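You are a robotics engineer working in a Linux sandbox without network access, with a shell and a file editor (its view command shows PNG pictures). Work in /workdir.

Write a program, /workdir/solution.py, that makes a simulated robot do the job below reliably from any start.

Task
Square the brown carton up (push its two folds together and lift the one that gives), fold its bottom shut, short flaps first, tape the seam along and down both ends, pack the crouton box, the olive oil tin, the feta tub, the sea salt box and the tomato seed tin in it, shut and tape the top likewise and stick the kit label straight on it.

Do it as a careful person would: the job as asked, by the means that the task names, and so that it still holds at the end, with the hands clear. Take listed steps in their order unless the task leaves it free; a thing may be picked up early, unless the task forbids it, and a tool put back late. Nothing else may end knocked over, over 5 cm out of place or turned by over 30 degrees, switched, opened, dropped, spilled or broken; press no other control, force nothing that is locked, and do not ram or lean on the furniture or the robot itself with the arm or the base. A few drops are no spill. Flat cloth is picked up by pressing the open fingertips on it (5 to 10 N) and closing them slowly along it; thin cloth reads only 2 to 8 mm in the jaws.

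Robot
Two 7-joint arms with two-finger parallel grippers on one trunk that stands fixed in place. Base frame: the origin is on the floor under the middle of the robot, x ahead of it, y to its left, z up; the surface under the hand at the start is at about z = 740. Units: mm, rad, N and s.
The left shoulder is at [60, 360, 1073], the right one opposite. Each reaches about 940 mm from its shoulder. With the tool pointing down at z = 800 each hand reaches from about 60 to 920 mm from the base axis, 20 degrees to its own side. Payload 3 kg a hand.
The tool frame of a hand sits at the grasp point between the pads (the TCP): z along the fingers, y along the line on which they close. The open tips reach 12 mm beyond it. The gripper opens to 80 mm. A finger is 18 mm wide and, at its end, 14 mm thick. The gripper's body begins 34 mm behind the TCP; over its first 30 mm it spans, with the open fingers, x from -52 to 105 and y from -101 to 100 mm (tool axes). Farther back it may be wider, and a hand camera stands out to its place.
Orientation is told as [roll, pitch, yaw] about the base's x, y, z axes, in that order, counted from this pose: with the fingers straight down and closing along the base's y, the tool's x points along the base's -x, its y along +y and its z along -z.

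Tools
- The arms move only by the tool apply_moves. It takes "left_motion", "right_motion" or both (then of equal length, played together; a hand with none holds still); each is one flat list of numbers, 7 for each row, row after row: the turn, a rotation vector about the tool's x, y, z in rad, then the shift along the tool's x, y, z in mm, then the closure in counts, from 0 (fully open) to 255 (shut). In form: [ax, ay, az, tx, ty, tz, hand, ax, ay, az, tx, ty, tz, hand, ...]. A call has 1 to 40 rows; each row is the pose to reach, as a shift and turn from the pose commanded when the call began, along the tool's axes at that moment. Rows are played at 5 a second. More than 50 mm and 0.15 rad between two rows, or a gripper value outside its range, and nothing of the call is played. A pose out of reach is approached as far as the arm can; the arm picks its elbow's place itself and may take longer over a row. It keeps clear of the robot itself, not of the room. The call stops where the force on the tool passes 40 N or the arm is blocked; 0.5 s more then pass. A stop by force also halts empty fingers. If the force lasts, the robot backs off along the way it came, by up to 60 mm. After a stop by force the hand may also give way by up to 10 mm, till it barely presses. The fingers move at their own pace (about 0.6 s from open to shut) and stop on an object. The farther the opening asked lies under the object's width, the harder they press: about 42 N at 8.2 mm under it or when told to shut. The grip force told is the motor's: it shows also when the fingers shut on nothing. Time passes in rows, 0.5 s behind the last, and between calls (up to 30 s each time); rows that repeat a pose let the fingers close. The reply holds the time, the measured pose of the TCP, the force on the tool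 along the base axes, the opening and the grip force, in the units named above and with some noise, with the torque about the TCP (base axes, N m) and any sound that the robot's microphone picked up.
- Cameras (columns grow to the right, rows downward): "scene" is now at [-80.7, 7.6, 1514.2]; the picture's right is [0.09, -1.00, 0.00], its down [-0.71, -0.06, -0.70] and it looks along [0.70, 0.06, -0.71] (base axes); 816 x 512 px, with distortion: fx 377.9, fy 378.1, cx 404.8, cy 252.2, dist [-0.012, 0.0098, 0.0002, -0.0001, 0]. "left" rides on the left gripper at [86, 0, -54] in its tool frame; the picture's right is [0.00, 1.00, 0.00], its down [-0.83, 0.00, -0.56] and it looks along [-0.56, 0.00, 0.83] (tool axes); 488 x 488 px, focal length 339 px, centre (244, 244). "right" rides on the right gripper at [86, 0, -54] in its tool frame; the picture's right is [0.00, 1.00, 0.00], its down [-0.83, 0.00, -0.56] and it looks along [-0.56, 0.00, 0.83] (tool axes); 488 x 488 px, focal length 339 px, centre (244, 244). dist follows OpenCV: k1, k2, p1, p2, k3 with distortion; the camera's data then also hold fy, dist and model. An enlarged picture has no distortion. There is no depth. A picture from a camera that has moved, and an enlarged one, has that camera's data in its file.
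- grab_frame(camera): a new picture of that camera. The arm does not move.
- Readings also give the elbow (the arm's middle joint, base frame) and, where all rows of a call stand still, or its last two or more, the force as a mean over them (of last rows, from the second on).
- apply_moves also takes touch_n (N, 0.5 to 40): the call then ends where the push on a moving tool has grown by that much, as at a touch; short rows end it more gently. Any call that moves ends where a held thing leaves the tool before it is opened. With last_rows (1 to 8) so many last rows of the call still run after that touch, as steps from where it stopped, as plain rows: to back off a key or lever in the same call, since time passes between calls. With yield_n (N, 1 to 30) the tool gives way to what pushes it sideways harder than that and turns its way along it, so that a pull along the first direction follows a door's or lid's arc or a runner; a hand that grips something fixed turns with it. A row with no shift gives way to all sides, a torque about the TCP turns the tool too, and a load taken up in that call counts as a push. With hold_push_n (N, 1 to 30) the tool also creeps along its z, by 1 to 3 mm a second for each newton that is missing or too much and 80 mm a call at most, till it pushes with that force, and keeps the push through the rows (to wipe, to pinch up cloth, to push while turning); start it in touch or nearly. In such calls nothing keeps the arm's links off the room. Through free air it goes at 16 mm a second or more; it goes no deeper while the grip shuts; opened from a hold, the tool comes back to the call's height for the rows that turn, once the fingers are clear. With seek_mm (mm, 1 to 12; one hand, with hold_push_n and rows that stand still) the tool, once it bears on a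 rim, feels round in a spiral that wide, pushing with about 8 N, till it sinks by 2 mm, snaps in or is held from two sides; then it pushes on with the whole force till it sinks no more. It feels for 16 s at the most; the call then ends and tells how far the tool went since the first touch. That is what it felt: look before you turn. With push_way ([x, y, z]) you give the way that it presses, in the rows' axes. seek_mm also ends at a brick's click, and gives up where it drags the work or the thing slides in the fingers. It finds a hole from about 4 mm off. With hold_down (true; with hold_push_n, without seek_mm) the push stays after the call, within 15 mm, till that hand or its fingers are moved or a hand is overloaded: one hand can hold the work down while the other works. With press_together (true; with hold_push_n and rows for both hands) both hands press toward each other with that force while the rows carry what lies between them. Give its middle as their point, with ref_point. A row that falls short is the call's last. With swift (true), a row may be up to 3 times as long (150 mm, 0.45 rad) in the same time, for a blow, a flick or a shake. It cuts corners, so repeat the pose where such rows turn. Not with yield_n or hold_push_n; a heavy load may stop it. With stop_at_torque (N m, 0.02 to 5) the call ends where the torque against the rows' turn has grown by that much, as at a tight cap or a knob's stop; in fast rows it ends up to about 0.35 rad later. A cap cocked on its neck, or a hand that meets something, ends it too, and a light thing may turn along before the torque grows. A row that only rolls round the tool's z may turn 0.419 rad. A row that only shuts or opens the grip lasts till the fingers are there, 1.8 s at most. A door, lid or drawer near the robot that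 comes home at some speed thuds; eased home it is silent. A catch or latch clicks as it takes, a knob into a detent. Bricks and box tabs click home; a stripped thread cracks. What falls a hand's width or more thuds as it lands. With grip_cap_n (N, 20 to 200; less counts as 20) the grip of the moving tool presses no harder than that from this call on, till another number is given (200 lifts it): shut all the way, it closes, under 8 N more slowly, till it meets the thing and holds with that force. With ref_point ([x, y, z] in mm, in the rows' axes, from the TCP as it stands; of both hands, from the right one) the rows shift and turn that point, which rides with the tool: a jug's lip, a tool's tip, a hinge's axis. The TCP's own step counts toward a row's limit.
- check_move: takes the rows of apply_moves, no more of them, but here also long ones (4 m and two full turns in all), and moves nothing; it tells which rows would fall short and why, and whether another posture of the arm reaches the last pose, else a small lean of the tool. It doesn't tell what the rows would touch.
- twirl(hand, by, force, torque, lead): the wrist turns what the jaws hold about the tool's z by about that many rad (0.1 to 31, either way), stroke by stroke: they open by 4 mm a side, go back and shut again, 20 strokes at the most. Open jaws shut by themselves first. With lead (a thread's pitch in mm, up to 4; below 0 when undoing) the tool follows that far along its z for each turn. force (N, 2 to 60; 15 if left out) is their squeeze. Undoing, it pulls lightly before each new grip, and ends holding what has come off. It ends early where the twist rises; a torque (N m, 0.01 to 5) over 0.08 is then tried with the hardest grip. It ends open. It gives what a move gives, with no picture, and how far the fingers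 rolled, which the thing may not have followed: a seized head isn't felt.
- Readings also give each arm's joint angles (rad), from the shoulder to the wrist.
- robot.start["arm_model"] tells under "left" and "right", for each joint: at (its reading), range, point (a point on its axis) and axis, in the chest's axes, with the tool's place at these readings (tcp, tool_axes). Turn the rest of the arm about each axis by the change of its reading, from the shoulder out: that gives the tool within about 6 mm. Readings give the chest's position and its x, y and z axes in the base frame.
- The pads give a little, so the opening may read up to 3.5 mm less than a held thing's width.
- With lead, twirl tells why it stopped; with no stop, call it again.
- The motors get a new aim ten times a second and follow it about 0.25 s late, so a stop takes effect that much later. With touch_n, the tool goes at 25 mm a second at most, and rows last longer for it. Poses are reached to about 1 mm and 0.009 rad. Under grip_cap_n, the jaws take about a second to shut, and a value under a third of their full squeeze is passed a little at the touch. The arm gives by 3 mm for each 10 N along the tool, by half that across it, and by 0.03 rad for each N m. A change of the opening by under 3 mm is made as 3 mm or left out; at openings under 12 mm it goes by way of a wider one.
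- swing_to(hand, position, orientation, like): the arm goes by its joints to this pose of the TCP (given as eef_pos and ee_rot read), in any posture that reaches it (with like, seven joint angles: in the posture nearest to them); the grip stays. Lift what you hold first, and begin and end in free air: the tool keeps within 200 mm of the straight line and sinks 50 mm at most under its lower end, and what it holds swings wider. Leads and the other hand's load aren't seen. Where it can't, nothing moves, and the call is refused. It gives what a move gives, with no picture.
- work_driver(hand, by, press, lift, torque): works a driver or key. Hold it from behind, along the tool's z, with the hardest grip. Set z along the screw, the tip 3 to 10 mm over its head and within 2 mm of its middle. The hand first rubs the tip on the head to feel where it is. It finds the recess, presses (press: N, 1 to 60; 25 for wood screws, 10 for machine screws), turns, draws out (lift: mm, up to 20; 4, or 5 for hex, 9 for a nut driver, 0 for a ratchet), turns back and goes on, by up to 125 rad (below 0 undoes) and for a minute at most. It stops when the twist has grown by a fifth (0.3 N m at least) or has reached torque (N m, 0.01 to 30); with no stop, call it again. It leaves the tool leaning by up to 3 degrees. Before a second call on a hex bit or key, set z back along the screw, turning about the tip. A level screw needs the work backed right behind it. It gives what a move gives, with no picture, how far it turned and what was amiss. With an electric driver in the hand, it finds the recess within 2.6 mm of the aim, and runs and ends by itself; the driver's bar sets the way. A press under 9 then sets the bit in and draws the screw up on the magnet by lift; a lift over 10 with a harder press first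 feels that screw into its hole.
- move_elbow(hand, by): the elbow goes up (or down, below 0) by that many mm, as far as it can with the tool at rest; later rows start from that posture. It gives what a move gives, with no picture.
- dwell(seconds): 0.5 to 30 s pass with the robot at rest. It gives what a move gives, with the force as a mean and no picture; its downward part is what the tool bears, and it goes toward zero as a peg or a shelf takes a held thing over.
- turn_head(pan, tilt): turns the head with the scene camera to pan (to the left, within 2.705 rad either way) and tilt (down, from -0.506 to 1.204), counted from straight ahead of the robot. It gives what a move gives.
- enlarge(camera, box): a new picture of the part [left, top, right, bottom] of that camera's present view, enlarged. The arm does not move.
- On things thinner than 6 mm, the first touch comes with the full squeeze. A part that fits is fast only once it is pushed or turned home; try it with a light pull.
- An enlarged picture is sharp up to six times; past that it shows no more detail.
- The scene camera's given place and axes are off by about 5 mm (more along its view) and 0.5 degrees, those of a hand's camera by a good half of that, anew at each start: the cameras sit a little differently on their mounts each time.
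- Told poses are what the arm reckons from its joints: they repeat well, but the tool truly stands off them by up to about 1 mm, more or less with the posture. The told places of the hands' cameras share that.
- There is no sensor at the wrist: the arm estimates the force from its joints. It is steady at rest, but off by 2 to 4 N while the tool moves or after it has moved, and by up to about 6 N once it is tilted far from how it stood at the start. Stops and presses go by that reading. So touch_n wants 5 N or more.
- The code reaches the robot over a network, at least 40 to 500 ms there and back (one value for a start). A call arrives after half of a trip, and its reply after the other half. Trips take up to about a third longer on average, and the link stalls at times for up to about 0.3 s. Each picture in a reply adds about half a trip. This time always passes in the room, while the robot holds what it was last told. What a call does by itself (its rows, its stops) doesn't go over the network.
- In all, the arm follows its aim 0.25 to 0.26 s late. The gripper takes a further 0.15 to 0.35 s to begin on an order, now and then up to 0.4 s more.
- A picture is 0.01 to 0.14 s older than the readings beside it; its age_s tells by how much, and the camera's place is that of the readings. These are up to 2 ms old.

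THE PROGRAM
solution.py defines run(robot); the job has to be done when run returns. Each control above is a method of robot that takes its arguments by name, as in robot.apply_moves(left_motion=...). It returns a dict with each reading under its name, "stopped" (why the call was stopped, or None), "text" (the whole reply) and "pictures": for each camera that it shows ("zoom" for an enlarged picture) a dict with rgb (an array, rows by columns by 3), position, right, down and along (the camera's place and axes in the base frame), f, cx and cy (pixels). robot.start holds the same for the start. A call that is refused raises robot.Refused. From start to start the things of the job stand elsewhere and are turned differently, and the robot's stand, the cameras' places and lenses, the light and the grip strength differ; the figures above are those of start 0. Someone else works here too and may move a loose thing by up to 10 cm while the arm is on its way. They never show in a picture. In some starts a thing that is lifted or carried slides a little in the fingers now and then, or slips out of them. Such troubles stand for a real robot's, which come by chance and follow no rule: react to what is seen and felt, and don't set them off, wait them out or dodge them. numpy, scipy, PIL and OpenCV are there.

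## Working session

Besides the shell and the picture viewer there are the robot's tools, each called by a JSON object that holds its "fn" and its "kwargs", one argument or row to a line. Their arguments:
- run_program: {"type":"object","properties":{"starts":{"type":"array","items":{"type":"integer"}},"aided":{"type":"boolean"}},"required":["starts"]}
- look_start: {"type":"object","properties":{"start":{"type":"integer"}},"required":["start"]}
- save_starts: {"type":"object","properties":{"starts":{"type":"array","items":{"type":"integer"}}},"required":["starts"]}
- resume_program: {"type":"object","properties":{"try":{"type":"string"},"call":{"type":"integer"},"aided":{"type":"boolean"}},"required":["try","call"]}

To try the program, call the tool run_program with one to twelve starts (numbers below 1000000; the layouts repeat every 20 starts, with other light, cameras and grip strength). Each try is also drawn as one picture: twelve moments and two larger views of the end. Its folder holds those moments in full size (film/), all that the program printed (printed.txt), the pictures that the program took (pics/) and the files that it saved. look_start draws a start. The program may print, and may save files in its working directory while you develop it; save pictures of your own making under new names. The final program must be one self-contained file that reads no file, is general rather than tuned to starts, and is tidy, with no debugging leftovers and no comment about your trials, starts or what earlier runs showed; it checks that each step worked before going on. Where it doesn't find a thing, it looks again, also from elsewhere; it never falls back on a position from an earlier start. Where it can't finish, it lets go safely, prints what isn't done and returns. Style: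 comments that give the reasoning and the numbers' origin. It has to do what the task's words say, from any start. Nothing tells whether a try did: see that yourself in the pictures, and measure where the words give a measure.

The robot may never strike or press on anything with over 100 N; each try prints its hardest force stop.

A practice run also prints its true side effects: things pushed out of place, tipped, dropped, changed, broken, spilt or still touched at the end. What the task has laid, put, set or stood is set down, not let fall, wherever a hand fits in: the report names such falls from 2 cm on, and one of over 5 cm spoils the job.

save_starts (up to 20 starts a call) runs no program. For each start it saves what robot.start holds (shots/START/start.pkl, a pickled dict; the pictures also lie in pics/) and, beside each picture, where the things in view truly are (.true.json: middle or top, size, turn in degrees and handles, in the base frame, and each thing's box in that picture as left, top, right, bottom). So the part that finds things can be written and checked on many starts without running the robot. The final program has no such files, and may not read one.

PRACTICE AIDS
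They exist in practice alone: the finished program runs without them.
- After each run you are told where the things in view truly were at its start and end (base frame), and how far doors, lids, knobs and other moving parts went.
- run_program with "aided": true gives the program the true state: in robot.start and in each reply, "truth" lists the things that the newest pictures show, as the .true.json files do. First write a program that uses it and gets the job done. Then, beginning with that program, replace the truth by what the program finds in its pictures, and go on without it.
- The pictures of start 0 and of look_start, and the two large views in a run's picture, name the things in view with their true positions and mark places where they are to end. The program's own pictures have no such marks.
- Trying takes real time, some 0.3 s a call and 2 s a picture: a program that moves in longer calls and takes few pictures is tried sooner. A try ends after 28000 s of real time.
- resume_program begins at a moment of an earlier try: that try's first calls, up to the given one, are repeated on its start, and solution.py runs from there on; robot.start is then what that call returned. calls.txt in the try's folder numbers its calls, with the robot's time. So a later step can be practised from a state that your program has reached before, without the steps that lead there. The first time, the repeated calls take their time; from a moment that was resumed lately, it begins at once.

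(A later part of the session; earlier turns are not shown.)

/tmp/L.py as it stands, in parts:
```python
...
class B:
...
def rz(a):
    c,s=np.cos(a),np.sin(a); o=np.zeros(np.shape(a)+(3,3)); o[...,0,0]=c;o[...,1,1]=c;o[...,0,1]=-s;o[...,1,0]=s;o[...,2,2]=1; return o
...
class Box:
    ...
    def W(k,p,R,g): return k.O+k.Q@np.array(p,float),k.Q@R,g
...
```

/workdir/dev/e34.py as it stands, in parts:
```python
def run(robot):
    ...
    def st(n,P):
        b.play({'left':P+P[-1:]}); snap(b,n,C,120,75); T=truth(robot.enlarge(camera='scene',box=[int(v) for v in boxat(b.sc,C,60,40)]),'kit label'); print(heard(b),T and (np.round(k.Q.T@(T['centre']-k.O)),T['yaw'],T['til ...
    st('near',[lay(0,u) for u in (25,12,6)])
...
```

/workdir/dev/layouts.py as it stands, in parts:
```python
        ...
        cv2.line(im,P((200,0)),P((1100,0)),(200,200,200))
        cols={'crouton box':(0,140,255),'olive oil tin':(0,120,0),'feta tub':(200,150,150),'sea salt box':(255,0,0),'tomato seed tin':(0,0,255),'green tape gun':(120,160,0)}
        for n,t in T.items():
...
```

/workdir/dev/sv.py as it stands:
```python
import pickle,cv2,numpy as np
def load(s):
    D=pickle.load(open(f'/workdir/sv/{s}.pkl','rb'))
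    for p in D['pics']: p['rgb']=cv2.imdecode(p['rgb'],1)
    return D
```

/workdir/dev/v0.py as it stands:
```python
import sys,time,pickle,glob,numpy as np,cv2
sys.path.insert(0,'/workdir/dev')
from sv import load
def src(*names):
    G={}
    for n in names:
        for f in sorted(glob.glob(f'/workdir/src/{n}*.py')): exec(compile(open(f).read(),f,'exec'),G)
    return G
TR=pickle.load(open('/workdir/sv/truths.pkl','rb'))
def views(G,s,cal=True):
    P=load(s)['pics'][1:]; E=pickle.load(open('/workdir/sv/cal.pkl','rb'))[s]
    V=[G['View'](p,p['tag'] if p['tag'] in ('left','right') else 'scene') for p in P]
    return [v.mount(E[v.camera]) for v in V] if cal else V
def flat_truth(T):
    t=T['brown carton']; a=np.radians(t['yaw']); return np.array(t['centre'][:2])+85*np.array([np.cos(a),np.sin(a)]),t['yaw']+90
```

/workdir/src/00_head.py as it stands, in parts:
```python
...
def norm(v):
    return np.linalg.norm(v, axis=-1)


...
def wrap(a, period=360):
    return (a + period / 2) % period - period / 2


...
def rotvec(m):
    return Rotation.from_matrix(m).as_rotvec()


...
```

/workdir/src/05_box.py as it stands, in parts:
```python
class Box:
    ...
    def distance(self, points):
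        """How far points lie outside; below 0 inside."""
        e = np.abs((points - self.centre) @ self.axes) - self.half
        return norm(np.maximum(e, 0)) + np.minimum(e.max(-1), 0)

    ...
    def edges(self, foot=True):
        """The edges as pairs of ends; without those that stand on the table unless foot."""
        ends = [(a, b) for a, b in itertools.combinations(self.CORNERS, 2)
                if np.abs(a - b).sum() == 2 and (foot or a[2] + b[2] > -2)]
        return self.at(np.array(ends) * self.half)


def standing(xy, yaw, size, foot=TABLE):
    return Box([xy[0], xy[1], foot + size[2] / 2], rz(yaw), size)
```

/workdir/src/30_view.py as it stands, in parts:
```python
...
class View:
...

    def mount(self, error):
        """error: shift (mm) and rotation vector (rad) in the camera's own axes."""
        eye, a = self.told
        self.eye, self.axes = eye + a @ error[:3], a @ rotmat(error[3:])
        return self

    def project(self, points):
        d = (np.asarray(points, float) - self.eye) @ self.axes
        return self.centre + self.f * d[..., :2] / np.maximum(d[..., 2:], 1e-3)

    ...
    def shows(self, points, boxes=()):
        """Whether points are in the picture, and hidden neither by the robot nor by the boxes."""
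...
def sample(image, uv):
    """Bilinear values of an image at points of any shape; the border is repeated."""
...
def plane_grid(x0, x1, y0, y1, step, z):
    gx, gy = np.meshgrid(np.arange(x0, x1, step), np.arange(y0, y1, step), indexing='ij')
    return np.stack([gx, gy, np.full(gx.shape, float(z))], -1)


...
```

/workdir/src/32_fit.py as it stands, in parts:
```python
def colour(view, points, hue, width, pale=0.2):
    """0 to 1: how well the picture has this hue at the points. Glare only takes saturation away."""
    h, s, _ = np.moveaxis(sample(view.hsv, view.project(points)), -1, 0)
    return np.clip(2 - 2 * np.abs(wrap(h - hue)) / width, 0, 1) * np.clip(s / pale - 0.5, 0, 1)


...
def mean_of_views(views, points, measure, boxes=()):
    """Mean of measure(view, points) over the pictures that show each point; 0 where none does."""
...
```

View /tmp/a.png

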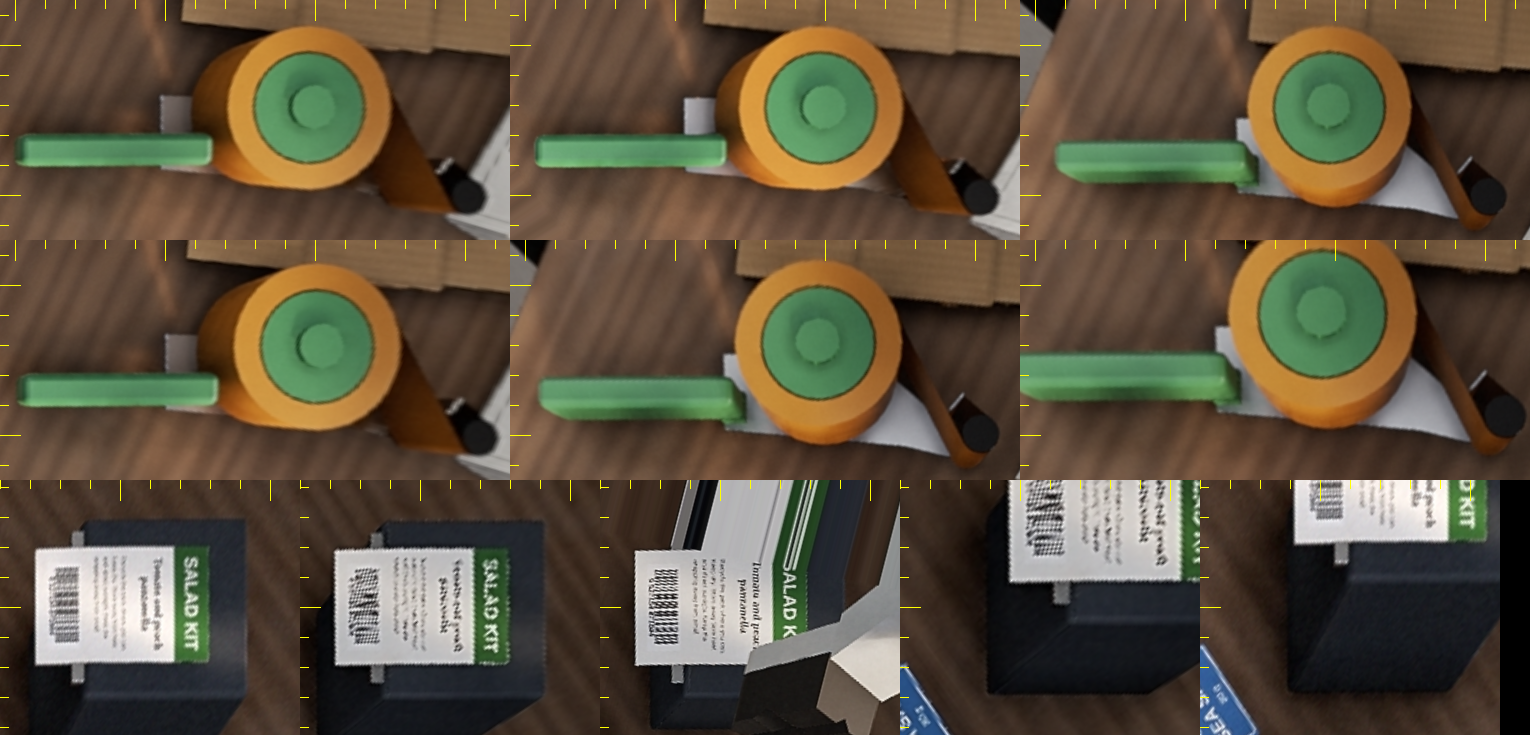

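```bash
cd /workdir && cat > /tmp/t.py <<'E'
from v0 import *
G=src('00','05','30','32','35'); globals().update(G)
np.set_printoptions(precision=1,suppress=True,linewidth=200)
def ring(c,r,n=16):
    a=np.linspace(0,360,n+1); p=np.array(c)+r/cos(180/n)**.67*np.c_[cos(a),sin(a),0*a]; return np.stack([p[:-1],p[1:]],1)
def line(*p): p=np.array(p,float); return np.stack([p[:-1],p[1:]],1)
out={}
for s in range(20):
    V=views(G,s); T=TR[s]
    g=T['green tape gun']; O=np.array(g['centre'])*[1,1,0]+rz(g['yaw'])@[141.5,-48.7,0]; W=lambda e:O+e@rz(g['yaw']).T
    def A(n,*a): out.setdefault(n,[]).append(np.r_[a[0],a[1]*100])
    A('hub',*fit(lambda x:(W(ring(x[:3],x[3])),[]),[-104,60,793,37],[2,2,2,1],V))
    A('roll',*fit(lambda x:(W(ring(x[:3],x[3])),[]),[-104,60,793,54],[2,2,2,1],V))
    A('roller',*fit(lambda x:(W(ring(x[:3],x[3],8)),[]),[0,0,793,12],[2,2,2,1],V))
    def h(x):
        b=Box(W(np.array([(x[0]+x[1])/2,x[2],769])),rz(g['yaw']+x[5]),[x[1]-x[0],x[3],2*(x[4]-769)]); return b.edges(False),[b]
    A('handle',*fit(h,[-297,-166,30,21,786,0],[2,2,2,1,2,1],V))
    f=T['kit label']; L=lambda e:np.array(f['centre'])*[1,1,0]+e@rz(f['yaw']+90).T
    def lab(x): return L(np.r_[line((x[2],x[3],x[5]),(x[0],x[3],x[5]),(x[0],x[4],x[5]),(x[2],x[4],x[5]),(x[2],x[3],x[5])),line((x[1],x[3],x[5]),(x[1],x[4],x[5]))]),[]
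    A('label',*fit(lab,[-57,35,57,-38,38,815],[2]*6,V))
    c,yaw=flat_truth(T); C=lambda e:np.r_[c,0]+e@rz(yaw).T
    for n,e in dict(near_r=[(-137,-200),(-137,30)],far_r=[(137,-200),(137,30)],near_l=[(-134,40),(-134,200)],far_l=[(134,40),(134,200)],lf=[(-48,205),(48,205)],rf=[(-48,-205),(48,-205)],
                    lfl=[(-130,202),(-55,202)],lfl2=[(130,202),(55,202)],rfl=[(-130,-202),(-55,-202)],rfl2=[(130,-202),(55,-202)],slotl=[(55,39),(130,39)],slotr=[(55,32),(130,32)]).items():
        e=np.array(e,float); nrm=np.array([1,0]) if e[0,0]==e[1,0] else np.array([0,1])
        x,q=fit(lambda x:(C(np.c_[e+nrm*x[0],[x[1]]*2][None]),[]),[0,751],[1.5,2],V,pitch=4); A(n,np.r_[e[0]@nrm+x[0],x[1]],q)
for n,a in out.items(): a=np.array(a); print(n,np.median(a,0),'+-',1.48*np.median(abs(a-np.median(a,0)),0))
E
./py /tmp/t.py
```

```text
hub [-104.6   58.5  793.5   36.9   77.8] +- [1.  0.8 0.8 1.3 8.1]
roll [-104.5   58.3  793.6   54.3   72.6] +- [ 0.9  1.   0.9  0.1 13.1]
roller [  0.5  -1.7 795.1  12.4  72.7] +- [ 0.9  0.9  0.7  0.2 10.2]
handle [-294.7 -165.6   31.    20.1  783.2   -0.    56. ] +- [2.2 1.7 1.4 1.4 1.6 0.4 5.9]
label [-58.2  35.5  58.4 -38.5  39.2 815.3  79. ] +- [0.9 1.1 1.3 0.8 1.1 1.2 5. ]
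near_r [-137.1  752.6   88.1] +- [1.3 0.8 6.5]
far_r [137.5 752.7  86.2] +- [1.3 0.9 8.1]
near_l [-133.9  749.7   71. ] +- [0.7 0.8 6.7]
far_l [133.6 751.   72.7] +- [0.8 1.1 6.8]
lf [206.4 746.   90.3] +- [0.7 0.7 5.7]
rf [-206.5  751.8   78. ] +- [0.6 0.7 8.8]
lfl [202.9 746.9  92.6] +- [1.  0.8 3.9]
lfl2 [203.  747.   87.7] +- [1.  0.6 8.6]
rfl [-202.6  752.6   82.3] +- [1.2 0.8 6.1]
rfl2 [-202.5  753.    86.9] +- [1.1 0.6 9.5]
slotl [ 37.  752.6  95.3] +- [1.4 1.1 2.2]
slotr [ 33.2 752.4  92.1] +- [1.1 1.1 6.1]
```

```bash
cd /workdir && cat > src/35_find.py <<'E'


# ---------------------------------------------------------------------------------------------
# The things of the job. Sizes were measured in pictures from several sides.

# Length, width and height; hue, its tolerance and the saturation that counts. Feta is white.
GOODS = {
    'crouton box': ((100, 54, 40), (39, 18, 0.42)),
    'olive oil tin': ((90, 50, 32), (95, 36, 0.2)),
    'feta tub': ((70, 52, 36), None),
    'sea salt box': ((70, 46, 32), (211, 30, 0.2)),
    'tomato seed tin': ((60, 42, 22), (2, 20, 0.25)),
}
WHOLE_TABLE = (220, 900, -760, 760)


def near(xy, reach):
    return xy[0] - reach, xy[0] + reach, xy[1] - reach, xy[1] + reach


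def line(*points):
    p = np.array(points, float)
    return np.stack([p[:-1], p[1:]], 1)


def ring(centre, radius, count):
    """A level circle as a polygon whose sides cut it evenly."""
    a = np.linspace(0, 360, count + 1)
    return line(*(np.array(centre) + radius / cos(180 / count) ** (2 / 3) * np.c_[cos(a), sin(a), 0 * a]))


def oblong(cells, middle, size):
    return (np.abs(cells - middle) - np.array(size) / 2).max(-1)


def match(layers, grid, reach, yaws, count=3):
    """The best places (x, y, yaw, score) for shapes that are filled and have a bare rim.

    layers: pairs of a map over the grid and a function that gives the distance from the shape.
    """
    step = grid[1, 0, 0] - grid[0, 0, 0]
    n = int((reach + 16) / step)
    cells = np.stack(np.meshgrid(*[np.arange(-n, n + 1) * step] * 2, indexing='ij'), -1)
    scores = np.zeros((len(yaws),) + grid.shape[:2], np.float32)
    for (i, yaw), (image, shape) in itertools.product(enumerate(yaws), layers):
        out = shape(cells @ rz(yaw)[:2, :2])
        fill, rim = out < 0, (out > 4) & (out < 16)
        kernel = (fill / fill.sum() - rim / rim.sum()).astype(np.float32)
        scores[i] += cv2.filter2D(image, -1, kernel, borderType=cv2.BORDER_CONSTANT) / len(layers)
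    best, turned, found = scores.max(0), scores.argmax(0), []
    for _ in range(count):
        i = np.unravel_index(best.argmax(), best.shape)
        found.append((*grid[i][:2], yaws[turned[i]], best[i]))
        best[norm(grid[..., :2] - grid[i][:2]) < 50] = -1
    return [f for f in found if f[3] > max(0.1, 0.5 * found[0][3])]


def best_fit(model, places, spread, views, others, least, turns=(0,), pitch=7.0):
    """The numbers (x, y, yaw) of the place where both colour and edges agree best, or None."""
    best, top = None, 0
    for (*guess, filled), extra in itertools.product(places, turns):
        x, quality = fit(model, np.add(guess, (0, 0, extra)), spread, views, others, pitch)
        if DEBUG: DEBUG.append((quality, filled))
        if quality > least and quality * min(filled, 0.4) > top:
            best, top = x, quality * min(filled, 0.4)
    return best


DEBUG = []


def find_good(name, views, area, others=(), size=None, foot=TABLE):
    """The block of one of the goods, or None."""
    size, hue = size or GOODS[name][0], GOODS[name][1]
    grid = plane_grid(*area, 4.0, foot + size[2])
    image = mean_of_views(views, grid, (lambda v, p: colour(v, p, *hue)) if hue else whiteness, others)
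    for box in others:
        image[box.distance(grid - Z * size[2] / 2) < -3] = 0

    def model(x):
        box = standing(x, x[2], size, foot)
        return box.edges(), [box]

    places = match([(image, lambda c: oblong(c, 0, size[:2]))], grid, np.hypot(*size[:2]) / 2, np.arange(0, 180, 10))
    # The sides have the top's colour, so a squat box can seem turned by a quarter.
    x = best_fit(model, places, (5, 5, 7), views, others, 0.38, (0, 90))
    return None if x is None else standing(x, x[2], size, foot)


# The flat carton in its own axes: the flaps for the bottom toward -x, the folds at y = +-206.5.
# Seen from above are a short wall (left of the slots at y = 35) and a long wall.
FLAT_EDGES = np.concatenate([
    line((-48, 206.5, 746), (48, 206.5, 746)), line((-48, -206.5, 752), (48, -206.5, 752)),
    *[line((55 * s, -202.6, 752.6), (137.3 * s, -202.6, 752.6), (137.3 * s, 33, 752.6), (55 * s, 33, 752.6))
      for s in (1, -1)],
    *[line((55 * s, 203, 747), (133.7 * s, 203, 747), (133.7 * s, 37, 752.6), (55 * s, 37, 752.6)) for s in (1, -1)]])


def hue_of(view, points):
    return np.clip(wrap(sample(view.hsv, view.project(points))[:, 0]), 5, 50)


def find_flat(views, area, others=()):
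    """Middle and yaw of the flat carton, or None. Card is some 12 degrees yellower than the wood."""
    grid = plane_grid(*area, 6.0, TABLE + 10)
    hue = mean_of_views(views, grid, hue_of, others)
    wood = np.percentile(hue[hue > 0], 35)
    image = np.clip(1.3 - np.abs(hue - wood - 13) / 9, 0, 1).astype(np.float32)
    places = match([(image, lambda c: oblong(c, 0, (272, 410)))], grid, 250, np.arange(-90, 90, 4), 2)
    return best_fit(lambda x: (FLAT_EDGES @ rz(x[2]).T + [x[0], x[1], 0], []), places, (7, 7, 2.5), views, others,
                    0.5, pitch=12)


# The tape gun lies on its side plate. Its axes: the origin in the middle of the roller, x from the
# handle to the roller, y toward the roll and the blade, z up from the plate.
GUN_LEVEL = TABLE + 29
ROLL = np.array([-105, 60.0])
HANDLE = Box((-230.5, 32.7, 0), np.eye(3), (129, 21, 30))
GUN_EDGES = np.concatenate([ring((*ROLL, 24.5), 37, 16), ring((*ROLL, 24.5), 54.3, 20), ring((0, 0, 26), 12.4, 8),
                            HANDLE.edges(False)])
GUN_BOXES = [Box((*ROLL, 0), rz(a), (101, 42, 50)) for a in (0, 45, 90, 135)] + [
    Box((*ROLL, 0), np.eye(3), (28, 28, 58)), Box(HANDLE.centre, np.eye(3), (132, 24, 34)),
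    Box((-35, 15, 0), rz(-20), (100, 36, 54)), Box((-130, 35, -27), np.eye(3), (135, 50, 4))]


def gun_boxes(origin, frame):
    return [Box(origin + frame @ b.centre, frame @ b.axes, 2 * b.half) for b in GUN_BOXES]


def find_gun(views, area, others=()):
    """The gun's origin and axes as it lies on the table, or None. Hub and handle are mint green."""
    grid = plane_grid(*area, 4.0, GUN_LEVEL + 20)
    image = mean_of_views(views, grid, lambda v, p: colour(v, p, 142, 36, 0.1), others)
    layers = [(image, lambda c: norm(c) - 37), (image, lambda c: oblong(c, HANDLE.centre[:2] - ROLL, (129, 22)))]

    def origin(x):
        return np.array([x[0], x[1], GUN_LEVEL]) - rz(x[2]) @ [*ROLL, 0]

    def model(x):
        o, frame = origin(x), rz(x[2])
        return o + GUN_EDGES @ frame.T, [Box(o + frame @ HANDLE.centre, frame, 2 * HANDLE.half)]

    x = best_fit(model, match(layers, grid, 200, np.arange(-180, 180, 5), 2), (4, 4, 3), views, others, 0.45)
    return None if x is None else (origin(x), rz(x[2]))


# The label lies on its feeder, x from its free end to its green band; the feeder's middle is 26 mm
# along x from the label's.
LABEL_LEVEL = TABLE + 75
LABEL_EDGES = np.concatenate([line((35, 38.5, 0), (-57.5, 38.5, 0), (-57.5, -38.5, 0), (35, -38.5, 0), (35, 38.5, 0)),
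                              line((35, 38.5, 0), (57.5, 38.5, 0), (57.5, -38.5, 0), (35, -38.5, 0))])


def find_label(views, area, others=()):
    """Middle and yaw of the label on its feeder, or None."""
    grid = plane_grid(*area, 4.0, LABEL_LEVEL)
    layers = [(mean_of_views(views, grid, whiteness, others), lambda c: oblong(c, (-11, 0), (92, 76))),
              (mean_of_views(views, grid, lambda v, p: colour(v, p, 112, 40, 0.15), others),
               lambda c: oblong(c, (46, 0), (22, 76)))]
    return best_fit(lambda x: (LABEL_EDGES @ rz(x[2]).T + [x[0], x[1], LABEL_LEVEL], []),
                    match(layers, grid, 70, np.arange(-180, 180, 8)), (4, 4, 5), views, others, 0.5)


def feeder_box(label):
    return standing(np.array(label[:2]) + (rz(label[2]) @ [26, 0, 0])[:2], label[2], (118, 120, 75))
E
cat > /tmp/t.py <<'E'
from v0 import *
G=src('00','05','30','32','35'); globals().update(G)
np.set_printoptions(precision=1,suppress=True,linewidth=200)
def dbg():
    d=sorted(DEBUG[1:],key=lambda q:-q[0]*min(q[1],.4)); DEBUG[:]=[0]
    return ('q%.2f f%.2f'%d[0] if d else '')+('/%.2f %.2f'%d[1] if len(d)>1 else '          ')
DEBUG.append(0)
for s in range(20):
    V=views(G,s); T=TR[s]; t0=time.time(); o=[]
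    c,yaw=flat_truth(T); x=find_flat(V,(200,960,-560,460)); o.append('%4.1f %4.1f %4.1f '%(*(x[:2]-c),x[2]-yaw)+dbg())
    g=T['green tape gun']; O=np.array(g['centre'])+rz(g['yaw'])@[142,-50.4,0]; p,R=find_gun(V,WHOLE_TABLE); o.append('%4.1f %4.1f %4.1f '%(*(p-O)[:2],np.degrees(rotvec(R)[2])-g['yaw'])+dbg())
    f=T['kit label']; l=find_label(V,WHOLE_TABLE); o.append('%4.1f %4.1f %4.1f '%(*(l[:2]-f['centre'][:2]),wrap(l[2]-f['yaw']-90))+dbg())
    oth=gun_boxes(p,R)+[feeder_box(l)]; w=[]
    for n in GOODS:
        b=find_good(n,V,WHOLE_TABLE,oth); t=T[n]; d=dbg()
        w.append('%.0f/%.0f'%(norm(b.centre[:2]-t['centre'][:2]),abs(wrap(np.degrees(rotvec(b.axes)[2])-t['yaw'],180))) if b else 'none')
    print('%2d'%s,' |'.join(o),*w,'%.0fs'%(time.time()-t0))
E
./py /tmp/t.py
```

```text
 0  0.3  1.1  0.2 q0.72 f0.88/0.32 0.60 | 1.1  0.7 -0.0 q0.52 f0.73           | 0.0  1.0  0.3 q0.76 f0.78/0.43 0.43 1/0 3/0 1/0 2/0 1/0 7s
 1  0.1  0.1  0.1 q0.82 f0.51/0.28 0.51 |-0.3  1.2  0.4 q0.61 f0.63/0.39 0.32 | 0.4  0.8 -0.0 q0.73 f0.84           0/0 5/0 1/0 1/0 0/0 8s
 2 -1.2 -0.1  0.1 q0.80 f0.76/0.35 0.52 |-2.5 -1.5 -0.5 q0.58 f0.61/0.22 0.31 |-1.4 -0.7 -0.2 q0.78 f0.79/0.18 0.42 1/0 3/0 1/1 2/0 1/1 8s
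 3  0.1  1.9  0.5 q0.84 f0.82/0.39 0.53 |-0.9  2.4  0.2 q0.69 f0.73           |-0.3  1.4 -0.3 q0.83 f0.84/0.41 0.45 1/0 3/0 2/0 2/1 2/0 8s
 4  0.0  0.4 -0.0 q0.83 f0.88/0.35 0.57 |-1.1  0.5 -0.1 q0.60 f0.63           | 0.7  0.7 -0.1 q0.77 f0.77           1/0 2/0 1/0 1/1 6/2 7s
 5 -0.1 -0.2 -0.8 q0.76 f0.56/0.29 0.58 |-1.3 -2.0 -0.5 q0.71 f0.67           | 0.5  0.2  0.3 q0.58 f0.73/0.25 0.41 1/0 1/0 2/0 2/0 2/1 8s
 6 -1.4 -0.5 -0.3 q0.73 f0.68/0.20 0.46 |-0.2  0.2  0.1 q0.56 f0.66           |-0.9  0.5  0.2 q0.71 f0.70/0.40 0.37 1/0 2/1 1/1 1/0 3/1 8s
 7 -0.5 -0.1  0.4 q0.67 f0.64/0.30 0.42 |-0.2  0.0 -0.1 q0.64 f0.51/0.25 0.32 |-1.0 -0.2 -0.4 q0.60 f0.58/0.37 0.42 0/1 1/1 1/0 1/0 1/0 7s
 8  2.3 -0.1  0.2 q0.83 f0.76/0.40 0.55 | 1.7  1.8  0.2 q0.64 f0.73           | 0.7 -0.3 -0.3 q0.70 f0.70           2/0 3/0 1/0 2/0 5/0 8s
 9  1.0 -0.9 -0.1 q0.78 f0.48/0.32 0.44 | 1.1 -0.8 -0.1 q0.64 f0.63           | 0.7  0.0  0.8 q0.79 f0.83           1/0 5/0 1/0 1/0 2/1 8s
10  0.6 -0.9  0.3 q0.83 f0.88/0.40 0.59 |-1.4 -1.7 -1.1 q0.63 f0.45/0.18 0.34 | 0.6 -0.2 -0.2 q0.62 f0.58/0.56 0.31 1/0 2/0 0/1 1/1 1/1 8sTraceback (most recent call last):
  File "/tmp/t.py", line 10, in <module>
    c,yaw=flat_truth(T); x=find_flat(V,(200,960,-560,460)); o.append('%4.1f %4.1f %4.1f '%(*(x[:2]-c),x[2]-yaw)+dbg())
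                                                                                             ~^^^^
TypeError: 'NoneType' object is not subscriptable
```

```bash
cd /workdir && python - <<'E'
s=open('src/35_find.py').read()
a=s.index("def hue_of"); b=s.index("    places = match([(image, lambda c: oblong(c, 0, (272, 410)))]")
s=s[:a]+'''def card(view, points):
    """Card is some 12 degrees yellower than the wood."""
    return colour(view, points, WOOD + 13, 9, 0.14)


def find_flat(views, area, others=()):
    """Middle and yaw of the flat carton, or None."""
    grid = plane_grid(*area, 6.0, TABLE + 10)
    image = mean_of_views(views, grid, card, others)
'''+s[b:]
s+='''

def find_surroundings(views, known):
    """The table's front edge and what else stands on it, as maps of distance with a height each.

    Where any picture shows bare wood, nothing stands. The rest, apart from the known blocks, is
    taken to be 60 mm high, except for the wide white leaflets, which stand like walls.
    """
    grid = plane_grid(*MAP, MAP_STEP, TABLE)
    bare, seen = np.zeros((2,) + grid.shape[:2], bool)
    for v in views:
        shown = v.shows(grid)
        _, s, light = np.moveaxis(sample(v.hsv, v.project(grid)), -1, 0)
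        bare |= shown & (colour(v, grid, WOOD + 1, 9, 0.16) > 0.8) & (s < 0.6) & (light > 0.2)
        seen |= shown
    for box in known:
        bare |= box.distance(grid + Z) < 14
    middle = np.abs(grid[0, :, 1]) < 450
    wood = mean_of_views(views, grid, lambda v, p: colour(v, p, WOOD + 4, 16, 0.16), known)
    front = grid[np.argmax(ndimage.minimum_filter1d(wood[:, middle].mean(1), 5, origin=-2) > 0.5), 0, 0]
    taken = ndimage.binary_opening(~bare & seen & (grid[..., 0] > front + 20), np.ones((4, 4)))
    white = mean_of_views(views, grid, whiteness, known) > 0.4
    patches, count = ndimage.label(ndimage.binary_closing(taken & white, np.ones((7, 7))))
    sizes = ndimage.sum(patches > 0, patches, np.arange(count + 1)) * MAP_STEP ** 2
    tall = np.maximum.accumulate(sizes[patches] > 12000, 0)  # and all that is behind them
    maps = [(MAP_STEP * (ndimage.distance_transform_edt(~m) - 0.5), top)
            for m, top in ((taken, TABLE + 60), (tall, TABLE + 270)) if m.any()]
    return front, maps
'''
s=s.replace("WHOLE_TABLE = (220, 900, -760, 760)\n","WHOLE_TABLE = (220, 900, -760, 760)\nMAP, MAP_STEP = (150, 1100, -900, 900), 5.0\n")
open('src/35_find.py','w').write(s)
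s=open('src/30_view.py').read()
s=s.replace('''    def mount(self, error):''','''    def tint(self, shift):
        self.hsv[..., 0] -= shift
        return self

    def mount(self, error):''')
s+='''

WOOD = 25  # the table's hue; each camera's colour cast is taken off so that it shows this


def tints(views):
    """By how much each camera shifts the hue of the wood, which covers most of the table."""
    grid, hues = plane_grid(440, 760, -700, 700, 8.0, TABLE), {}
    for v in views:
        h, s, _ = sample(v.hsv, v.project(grid[v.shows(grid)])).T
        hues.setdefault(v.camera, []).extend(h[(h > 10) & (h < 48) & (s > 0.2)])
    return {camera: np.percentile(h, 30) - WOOD if h else 0 for camera, h in hues.items()}
'''
open('src/30_view.py','w').write(s)
s=open('dev/v0.py').read()
s=s.replace("    return [v.mount(E[v.camera]) for v in V] if cal else V","""    for v in V:
        v.mount(E[v.camera])
        if v.camera!='scene': v.screen[335:,:125]=1; v.screen[335:,363:]=1
    t=G['tints'](V); G['TINT']=t
    return [v.tint(t[v.camera]) for v in V]""")
open('dev/v0.py','w').write(s)
E
cat > /tmp/t.py <<'E'
from v0 import *
G=src('00','05','30','32','35'); globals().update(G)
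np.set_printoptions(precision=1,suppress=True,linewidth=200)
def dbg():
    d=sorted(DEBUG[1:],key=lambda q:-q[0]*min(q[1],.4)); DEBUG[:]=[0]
    return ('q%.2f f%.2f'%d[0] if d else '')+('/%.2f %.2f'%d[1] if len(d)>1 else '          ')
DEBUG.append(0); tiles=[]; W={}
for s in range(20):
    V=views(G,s); T=TR[s]; t0=time.time(); o=[]
    c,yaw=flat_truth(T); x=find_flat(V,(200,960,-560,460)); o.append('%4.1f %4.1f %4.1f '%(*(x[:2]-c),x[2]-yaw)+dbg())
    p,R=find_gun(V,WHOLE_TABLE); l=find_label(V,WHOLE_TABLE); dbg()
    oth=gun_boxes(p,R)+[feeder_box(l)]; w=[]; B={}
    for n in GOODS:
        B[n]=b=find_good(n,V,WHOLE_TABLE,oth); t=T[n]; d=dbg()
        w.append('%.0f/%.0f '%(norm(b.centre[:2]-t['centre'][:2]),abs(wrap(np.degrees(rotvec(b.axes)[2])-t['yaw'],180)))+d[:10] if b else 'none')
    front,maps=find_surroundings(V,oth+list(B.values())+[standing(x,x[2],(274,412,12))])
    W[s]=dict(flat=x,gun=(p,R),label=l,goods={n:(b.centre,np.degrees(rotvec(b.axes)[2])) for n,b in B.items()},front=front,maps=maps)
    print('%2d'%s,' |'.join(o),*w,front,np.array(list(G['TINT'].values())))
    grid=plane_grid(*MAP,MAP_STEP,TABLE); sc=[v for v in V if v.camera=='scene']
    rgb=np.stack([mean_of_views(sc,grid,lambda v,p:sample(v.rgb,v.project(p))[:,k]) for k in range(3)],-1).astype(np.uint8)
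    for (m,top),col in zip(maps,([0,0,255],[255,0,0])): rgb[m<0]=rgb[m<0]//2+np.array(col,np.uint8)//2
    rgb[int((front-MAP[0])/5)]=[0,255,0]; tiles.append(rgb[::-1,::-1,::-1])
pickle.dump(W,open('/workdir/sv/found.pkl','wb'))
cv2.imwrite('/tmp/a.png',np.vstack([np.hstack(tiles[i:i+4]) for i in range(0,20,4)]))
E
./py /tmp/t.py
```

```text
 0  0.2  1.1  0.3 q0.75 f0.91/0.36 0.66 1/0 q0.77 f0.7 3/1 q0.69 f0.7 1/0 q0.76 f0.7 2/0 q0.60 f0.7 259/33 q0.42 f0.7 385.0 [2.8 5.9 4.2]
 1  0.1  0.1  0.1 q0.84 f0.87/0.37 0.59 0/0 q0.72 f0.6 2/0 q0.61 f0.6 1/0 q0.78 f0.8 1/0 q0.66 f0.7 0/1 q0.58 f0.6 265.0 [5.4 1.7 5.4]
 2 -1.2 -0.1  0.1 q0.82 f0.89/0.36 0.62 1/0 q0.81 f0.5 5/0 q0.63 f0.6 1/1 q0.80 f0.8 2/0 q0.62 f0.7 1/2 q0.60 f0.7 285.0 [-0.2 -1.   0.4]
 3  0.1  1.9  0.5 q0.85 f0.97/0.39 0.65 1/0 q0.78 f0.7 3/0 q0.68 f0.7 2/0 q0.76 f0.7 2/1 q0.67 f0.8 2/0 q0.67 f0.7 285.0 [2.4 2.1 3.3]
 4  0.1  0.4 -0.0 q0.86 f0.95/0.36 0.61 1/0 q0.77 f0.7 2/0 q0.66 f0.6 1/0 q0.76 f0.8 1/1 q0.76 f0.8 197/50 q0.45 f0.6 235.0 [2.2 1.5 2. ]
 5 -0.1 -0.2 -0.8 q0.78 f0.84/0.30 0.58 1/0 q0.78 f0.5 1/0 q0.59 f0.7 2/0 q0.68 f0.8 2/0 q0.66 f0.7 1/1 q0.67 f0.7 265.0 [ 1.1  0.6 -2.1]
 6 -1.4 -0.5 -0.4 q0.73 f0.80/0.33 0.51 1/0 q0.80 f0.7 2/1 q0.59 f0.6 1/0 q0.75 f0.8 1/0 q0.71 f0.4 3/1 q0.58 f0.6 240.0 [3.2 1.6 3.2]
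 7 -0.5 -0.1  0.3 q0.69 f0.82/0.29 0.56 0/1 q0.72 f0.6 1/1 q0.57 f0.7 1/1 q0.61 f0.6 1/0 q0.59 f0.7 0/0 q0.69 f0.6 335.0 [ 0.4  1.4 -0.4]
 8  2.3 -0.0  0.2 q0.86 f0.90/0.41 0.65 1/0 q0.75 f0.5 3/0 q0.58 f0.6 1/0 q0.76 f0.8 2/0 q0.67 f0.7 1/1 q0.65 f0.8 385.0 [ 0.8 -2.   0.6]
 9  1.0 -0.9 -0.2 q0.82 f0.56/0.35 0.40 1/0 q0.81 f0.6 5/0 q0.66 f0.6 1/0 q0.79 f0.8 1/0 q0.65 f0.8 2/1 q0.66 f0.8 335.0 [-1.7 -1.  -1.5]
10  0.9 -0.8  0.3 q0.85 f0.94/0.40 0.66 1/0 q0.77 f0.6 1/0 q0.67 f0.4 0/1 q0.71 f0.7 1/1 q0.69 f0.7 1/1 q0.62 f0.5 435.0 [2.4 1.6 0.8]
11  0.8  0.2  0.1 q0.87 f0.59/0.40 0.46 1/0 q0.70 f0.6 1/0 q0.71 f0.6 0/0 q0.78 f0.8 1/1 q0.70 f0.6 1/1 q0.65 f0.8 235.0 [2.9 2.9 2. ]Traceback (most recent call last):
  File "/tmp/t.py", line 16, in <module>
    front,maps=find_surroundings(V,oth+list(B.values())+[standing(x,x[2],(274,412,12))])
               ~~~~~~~~~~~~~~~~~^^^^^^^^^^^^^^^^^^^^^^^^^^^^^^^^^^^^^^^^^^^^^^^^^^^^^^^^
  File "/workdir/src/35_find.py", line 182, in find_surroundings
    bare |= box.distance(grid + Z) < 14
            ^^^^^^^^^^^^
AttributeError: 'NoneType' object has no attribute 'distance'
```

View /tmp/a.png

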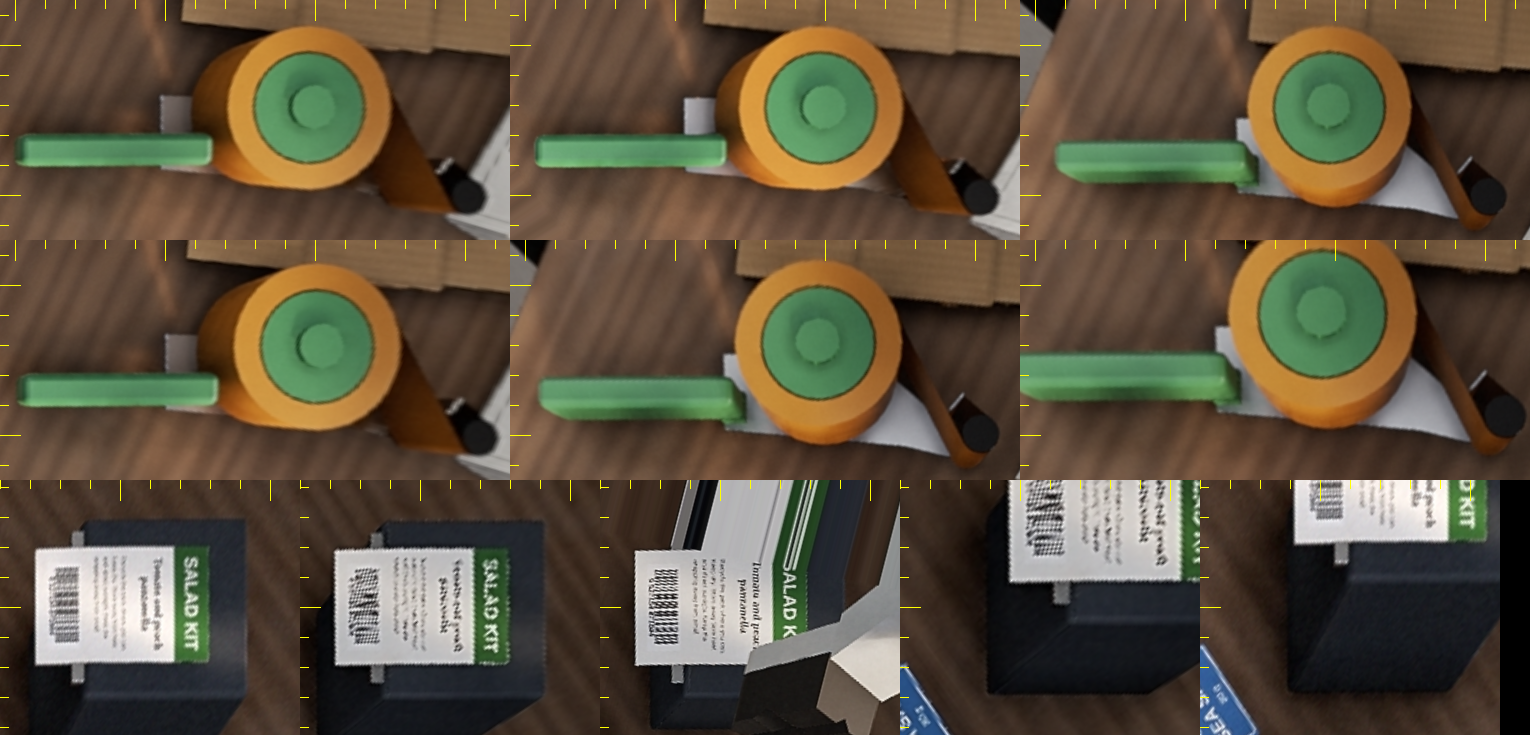

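```bash
cd /workdir && cat >> dev/v0.py <<'E'
def crop(v,P,edges=None,r=60,out=190,col=(255,255,0),more=None):
    uv=v.project(P); k=r*v.f/np.linalg.norm(P-v.eye); z=out/(2*k)
    M=np.array([[z,0,out/2-z*(uv[0]-.5)-.5],[0,z,out/2-z*(uv[1]-.5)-.5]]); im=cv2.warpAffine(v.rgb[...,::-1],M,(out,out),flags=cv2.INTER_CUBIC)
    for E,c in ((edges,col),(more,(255,0,255))):
        if E is not None:
            for e in E:
                p=e[0]+(e[1]-e[0])*np.linspace(0,1,max(2,int(np.linalg.norm(e[1]-e[0])*out/r/16)))[:,None]
                for u in (v.project(p)-uv)*z+out/2-.5: cv2.circle(im,(int(round(u[0]*8)),int(round(u[1]*8))),6,c,-1,cv2.LINE_AA,3)
    return im
def sheet(rows,f='/tmp/a.png'):
    w=max(sum(t.shape[1] for t in r) for r in rows)
    cv2.imwrite(f,np.vstack([np.pad(np.hstack(r),((0,0),(0,w-np.hstack(r).shape[1]),(0,0))) for r in rows]))
E
cat > /tmp/t.py <<'E'
from v0 import *
G=src('00','05','30','32','35'); globals().update(G)
rows=[]
for s,n in ((0,'tomato seed tin'),(4,'tomato seed tin'),(12,'tomato seed tin'),(9,'olive oil tin'),(2,'olive oil tin')):
    V=views(G,s); t=TR[s][n]; b=standing(t['centre'],t['yaw'],t['size']); print(t['size'])
    rows.append([crop(v,b.centre,b.edges(),out=250) for v in V if v.shows(b.centre[None])[0]][:6])
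sheet(rows)
E
./py /tmp/t.py
```

```text
[60.0, 42.0, 22.0]
[60.0, 42.0, 22.0]
[60.0, 42.0, 22.0]
[90.0, 50.0, 32.0]
[90.0, 50.0, 32.0]
```

View /tmp/a.png

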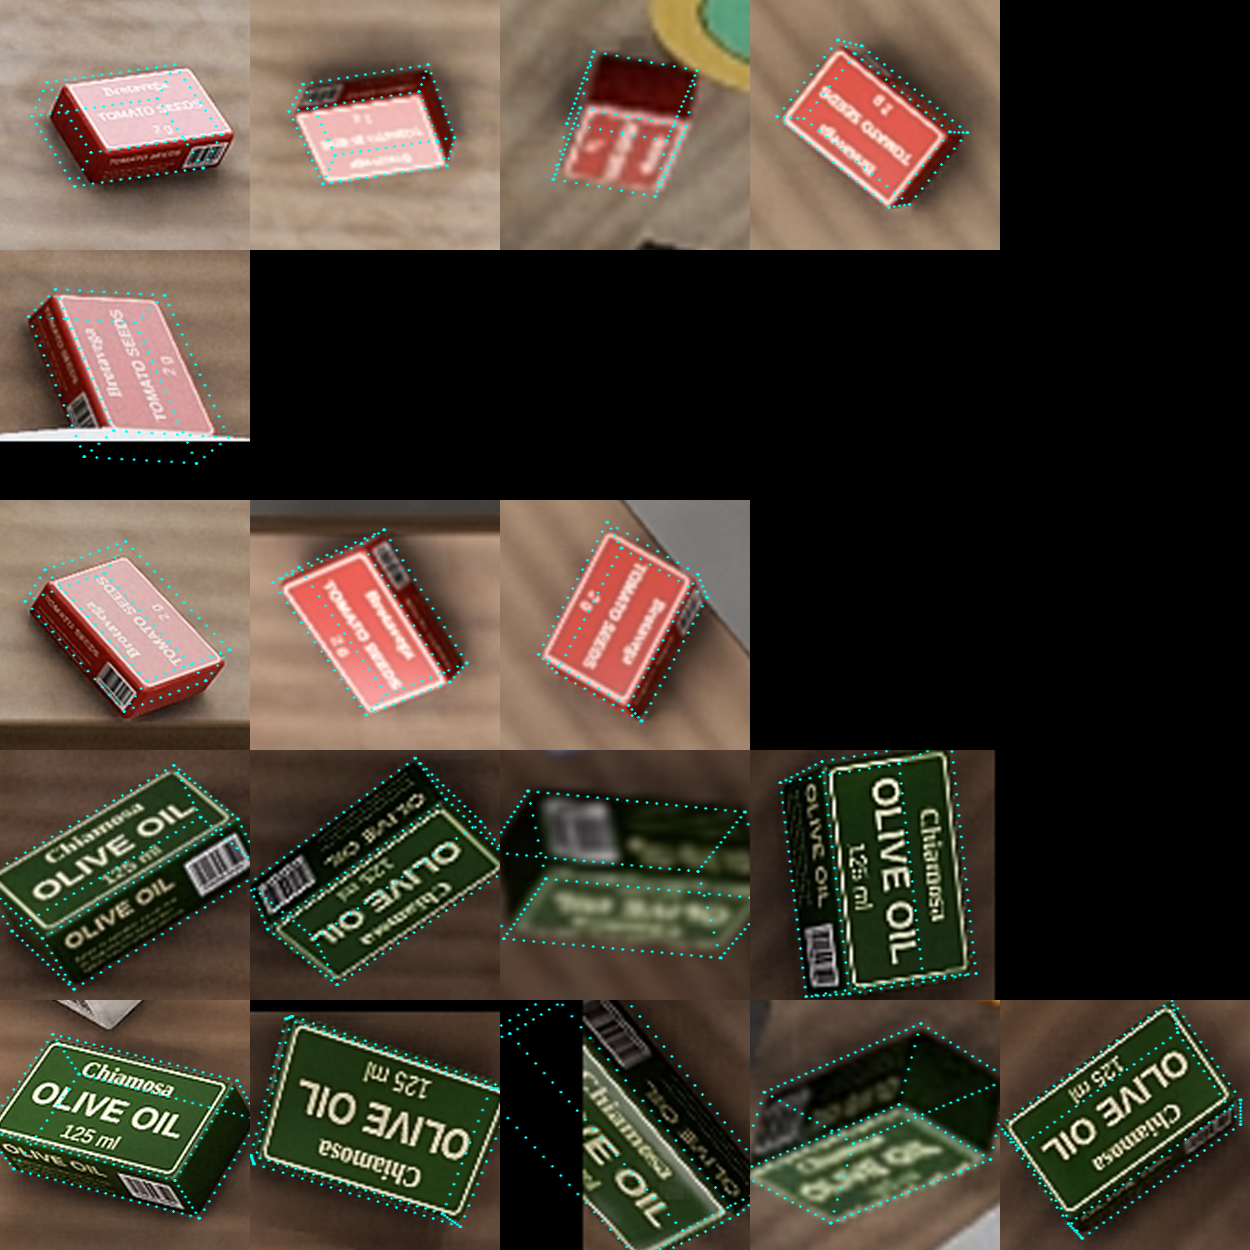

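```bash
cd /workdir && cat > /tmp/t.py <<'E'
from v0 import *
G=src('00','05','30','32','35'); globals().update(G)
np.set_printoptions(precision=1,suppress=True,linewidth=200)
out={}
for s in range(20):
    V=views(G,s); T=TR[s]; o=[]
    H=[v for v in V if v.camera!='scene']; S=[v for v in V if v.camera=='scene']
    for n in GOODS:
        t=T[n]; sz=np.array(t['size'])
        def top(x):
            c=np.array([[1,1,0],[1,-1,0],[-1,-1,0],[-1,1,0],[1,1,0]])*np.r_[sz[:2]/2-x[2:4],0]
            return line(*c)@rz(t['yaw']).T+[t['centre'][0]+x[0],t['centre'][1]+x[1],740+sz[2]],[]
        x,q=fit(top,[0,0,2,2],[1.5,1.5,1.5,1.5],H,pitch=3); x2,q2=fit(top,[0,0,2,2],[3,3,1.5,1.5],S,pitch=3)
        out.setdefault(n,[]).append(np.r_[x[2:],q*100,x2[2:],q2*100]); o.append('%4.1f %4.1f /%4.1f %4.1f'%(*x[:2],*x2[:2]))
    print('%2d'%s,' | '.join(o))
for n,a in out.items(): a=np.array(a); print(n,np.median(a,0),'+-',1.48*np.median(abs(a-np.median(a,0)),0))
E
./py /tmp/t.py
```

```text
 0 -0.4  1.2 /-1.3 -2.4 |  0.6  0.9 /-3.8  0.6 |  0.3  1.0 /-0.2  0.4 |  1.4  1.1 /-0.7 -0.3 |  0.8  1.4 /-0.8 -6.0
 1 -0.4 -1.7 / 0.5  0.8 | -0.0  0.6 /-2.0  1.9 | -0.6  0.7 /-1.6  0.9 |  1.3 -0.6 /-1.8 -0.3 | -0.0 -1.5 /-0.7 -1.2
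 2 -3.1 -0.2 / 0.1 -0.5 |  0.3  1.0 /-0.4 -2.0 | -0.5  0.5 / 1.1 -0.5 | -0.1 -0.7 /-0.4  1.0 | -0.6  0.8 /-3.0  0.5
 3 -0.0 -0.3 / 1.1 -0.3 |  0.7  1.7 /-1.3  0.2 | -1.3  1.6 /-0.4  1.6 |  0.6 -0.2 / 0.7  0.4 | -1.0  2.3 /-1.4  2.2
 4 -0.8  0.9 / 2.8  0.6 |  3.0 -1.1 / 0.1  0.1 |  0.4  0.8 / 0.7 -1.2 | -0.6 -0.8 / 0.1  1.7 |  2.7  1.1 /-0.2  2.8
 5  0.3 -0.2 / 4.7  1.9 |  0.4  0.7 / 2.6  2.0 |  1.0  0.2 / 3.7  2.1 |  1.1  0.2 / 3.6  0.9 | -1.0  0.5 /-1.1  1.1
 6 -0.2 -2.1 / 1.7  2.2 | -1.2  1.6 / 0.1  0.5 |  1.4  0.8 / 1.4  1.1 | -0.2  1.0 / 0.9  0.8 | -0.4 -1.8 / 4.9  2.5
 7 -0.2  2.3 /-1.5 -3.6 |  0.7 -1.2 /-5.6 -2.3 |  1.5 -0.7 /-4.3 -1.7 |  1.8 -0.2 /-4.0 -3.0 | -0.6 -1.3 / 0.7  0.5
 8  0.5 -1.7 / 3.3  0.4 |  1.2 -1.2 / 2.8 -1.3 |  1.4  0.7 / 3.0 -0.7 |  0.9  0.2 / 3.7  0.9 |  0.4 -0.6 / 0.5 -0.1
 9  1.1  0.6 /-1.0  0.7 | -0.7 -0.1 /-0.1 -3.5 |  0.0  0.2 / 0.4  0.6 |  1.2 -1.0 / 2.1  0.5 | -0.9 -1.5 / 2.5 -1.3
10 -0.2 -0.7 / 1.1  1.0 |  0.6 -0.1 / 0.9 -0.4 | -0.5 -0.6 / 0.3  0.8 | -0.2 -0.6 /-0.4 -0.9 | -1.9 -0.1 / 0.5 -0.1
11  0.8  0.3 / 1.5  1.1 | -0.6  1.1 / 0.5  0.5 |  1.5 -1.5 / 1.0  0.8 |  0.6  0.5 / 1.6  2.1 | -0.1  0.4 / 0.1  1.9
12 -0.6  1.0 / 0.4 -0.7 |  1.4  2.3 /-0.0 -2.1 | -0.7 -0.0 / 0.7  1.9 | -1.6  1.1 /-0.8 -2.1 | -0.2  0.4 /-6.4  3.2
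13  0.1 -0.7 / 1.5 -1.9 |  1.0 -0.4 / 1.6 -0.6 | -1.0  1.2 / 2.3  0.8 | -1.8 -0.5 / 0.3 -0.6 |  1.1  0.7 / 2.4  7.0
14 -1.3 -1.6 / 0.5 -1.3 | -1.1  0.8 /-1.6  2.1 |  0.0 -0.1 /-4.9 -2.3 | -1.1 -3.1 / 1.1 -1.1 | -0.4 -0.7 /-9.2  3.1
15  1.2 -0.9 / 2.5 -1.3 |  0.9 -0.6 /-1.6 -0.6 |  0.9 -1.4 / 0.1 -1.1 |  2.0  1.6 / 0.0 -0.9 |  0.4 -1.2 /-0.6 -1.3
16  1.1 -0.7 /-2.5  1.5 |  0.8 -0.8 / 0.8  0.5 |  0.5  2.5 /-0.6  2.1 |  0.1  2.2 / 0.8  1.7 | -0.7  0.2 /-1.4  0.8
17  0.4  0.0 / 1.3 -1.9 | -2.2 -0.2 /-3.0 -1.0 |  0.1 -1.2 /-0.9 -1.2 |  0.2  0.0 / 0.5 -3.1 |  0.7 -0.5 / 0.2 -0.7
18 -0.1 -1.1 /-1.3 -2.7 | -1.6  2.3 /-2.3 -1.1 | -0.6  0.9 /-0.2 -1.1 |  0.7  2.2 / 0.0 -1.5 |  1.1  0.5 /-0.7  0.1
19  0.8 -2.5 /-4.5 -3.8 |  0.8  1.3 /-4.7 -2.8 |  2.2 -0.7 /-2.3 -2.5 |  0.6  0.8 /-1.9 -3.1 | -0.3 -1.3 /-1.3 -4.1
crouton box [ 1.4  0.1 86.1  1.7  1.5 93.3] +- [1.5 0.4 3.1 0.8 0.3 0.9]
olive oil tin [ 3.   2.8 90.   2.   2.7 95.4] +- [0.7 1.8 4.7 1.1 0.8 0.8]
feta tub [-0.2 -0.3 80.6  1.   1.4 90.8] +- [0.2 0.5 7.  1.6 0.2 2.7]
sea salt box [ 2.1  1.3 91.   2.3  1.4 94.4] +- [1.  1.6 3.9 0.5 1.6 1.1]
tomato seed tin [ 1.4  1.  89.2  1.1  1.3 93.7] +- [1.3 0.6 3.9 0.6 0.7 2. ]
```

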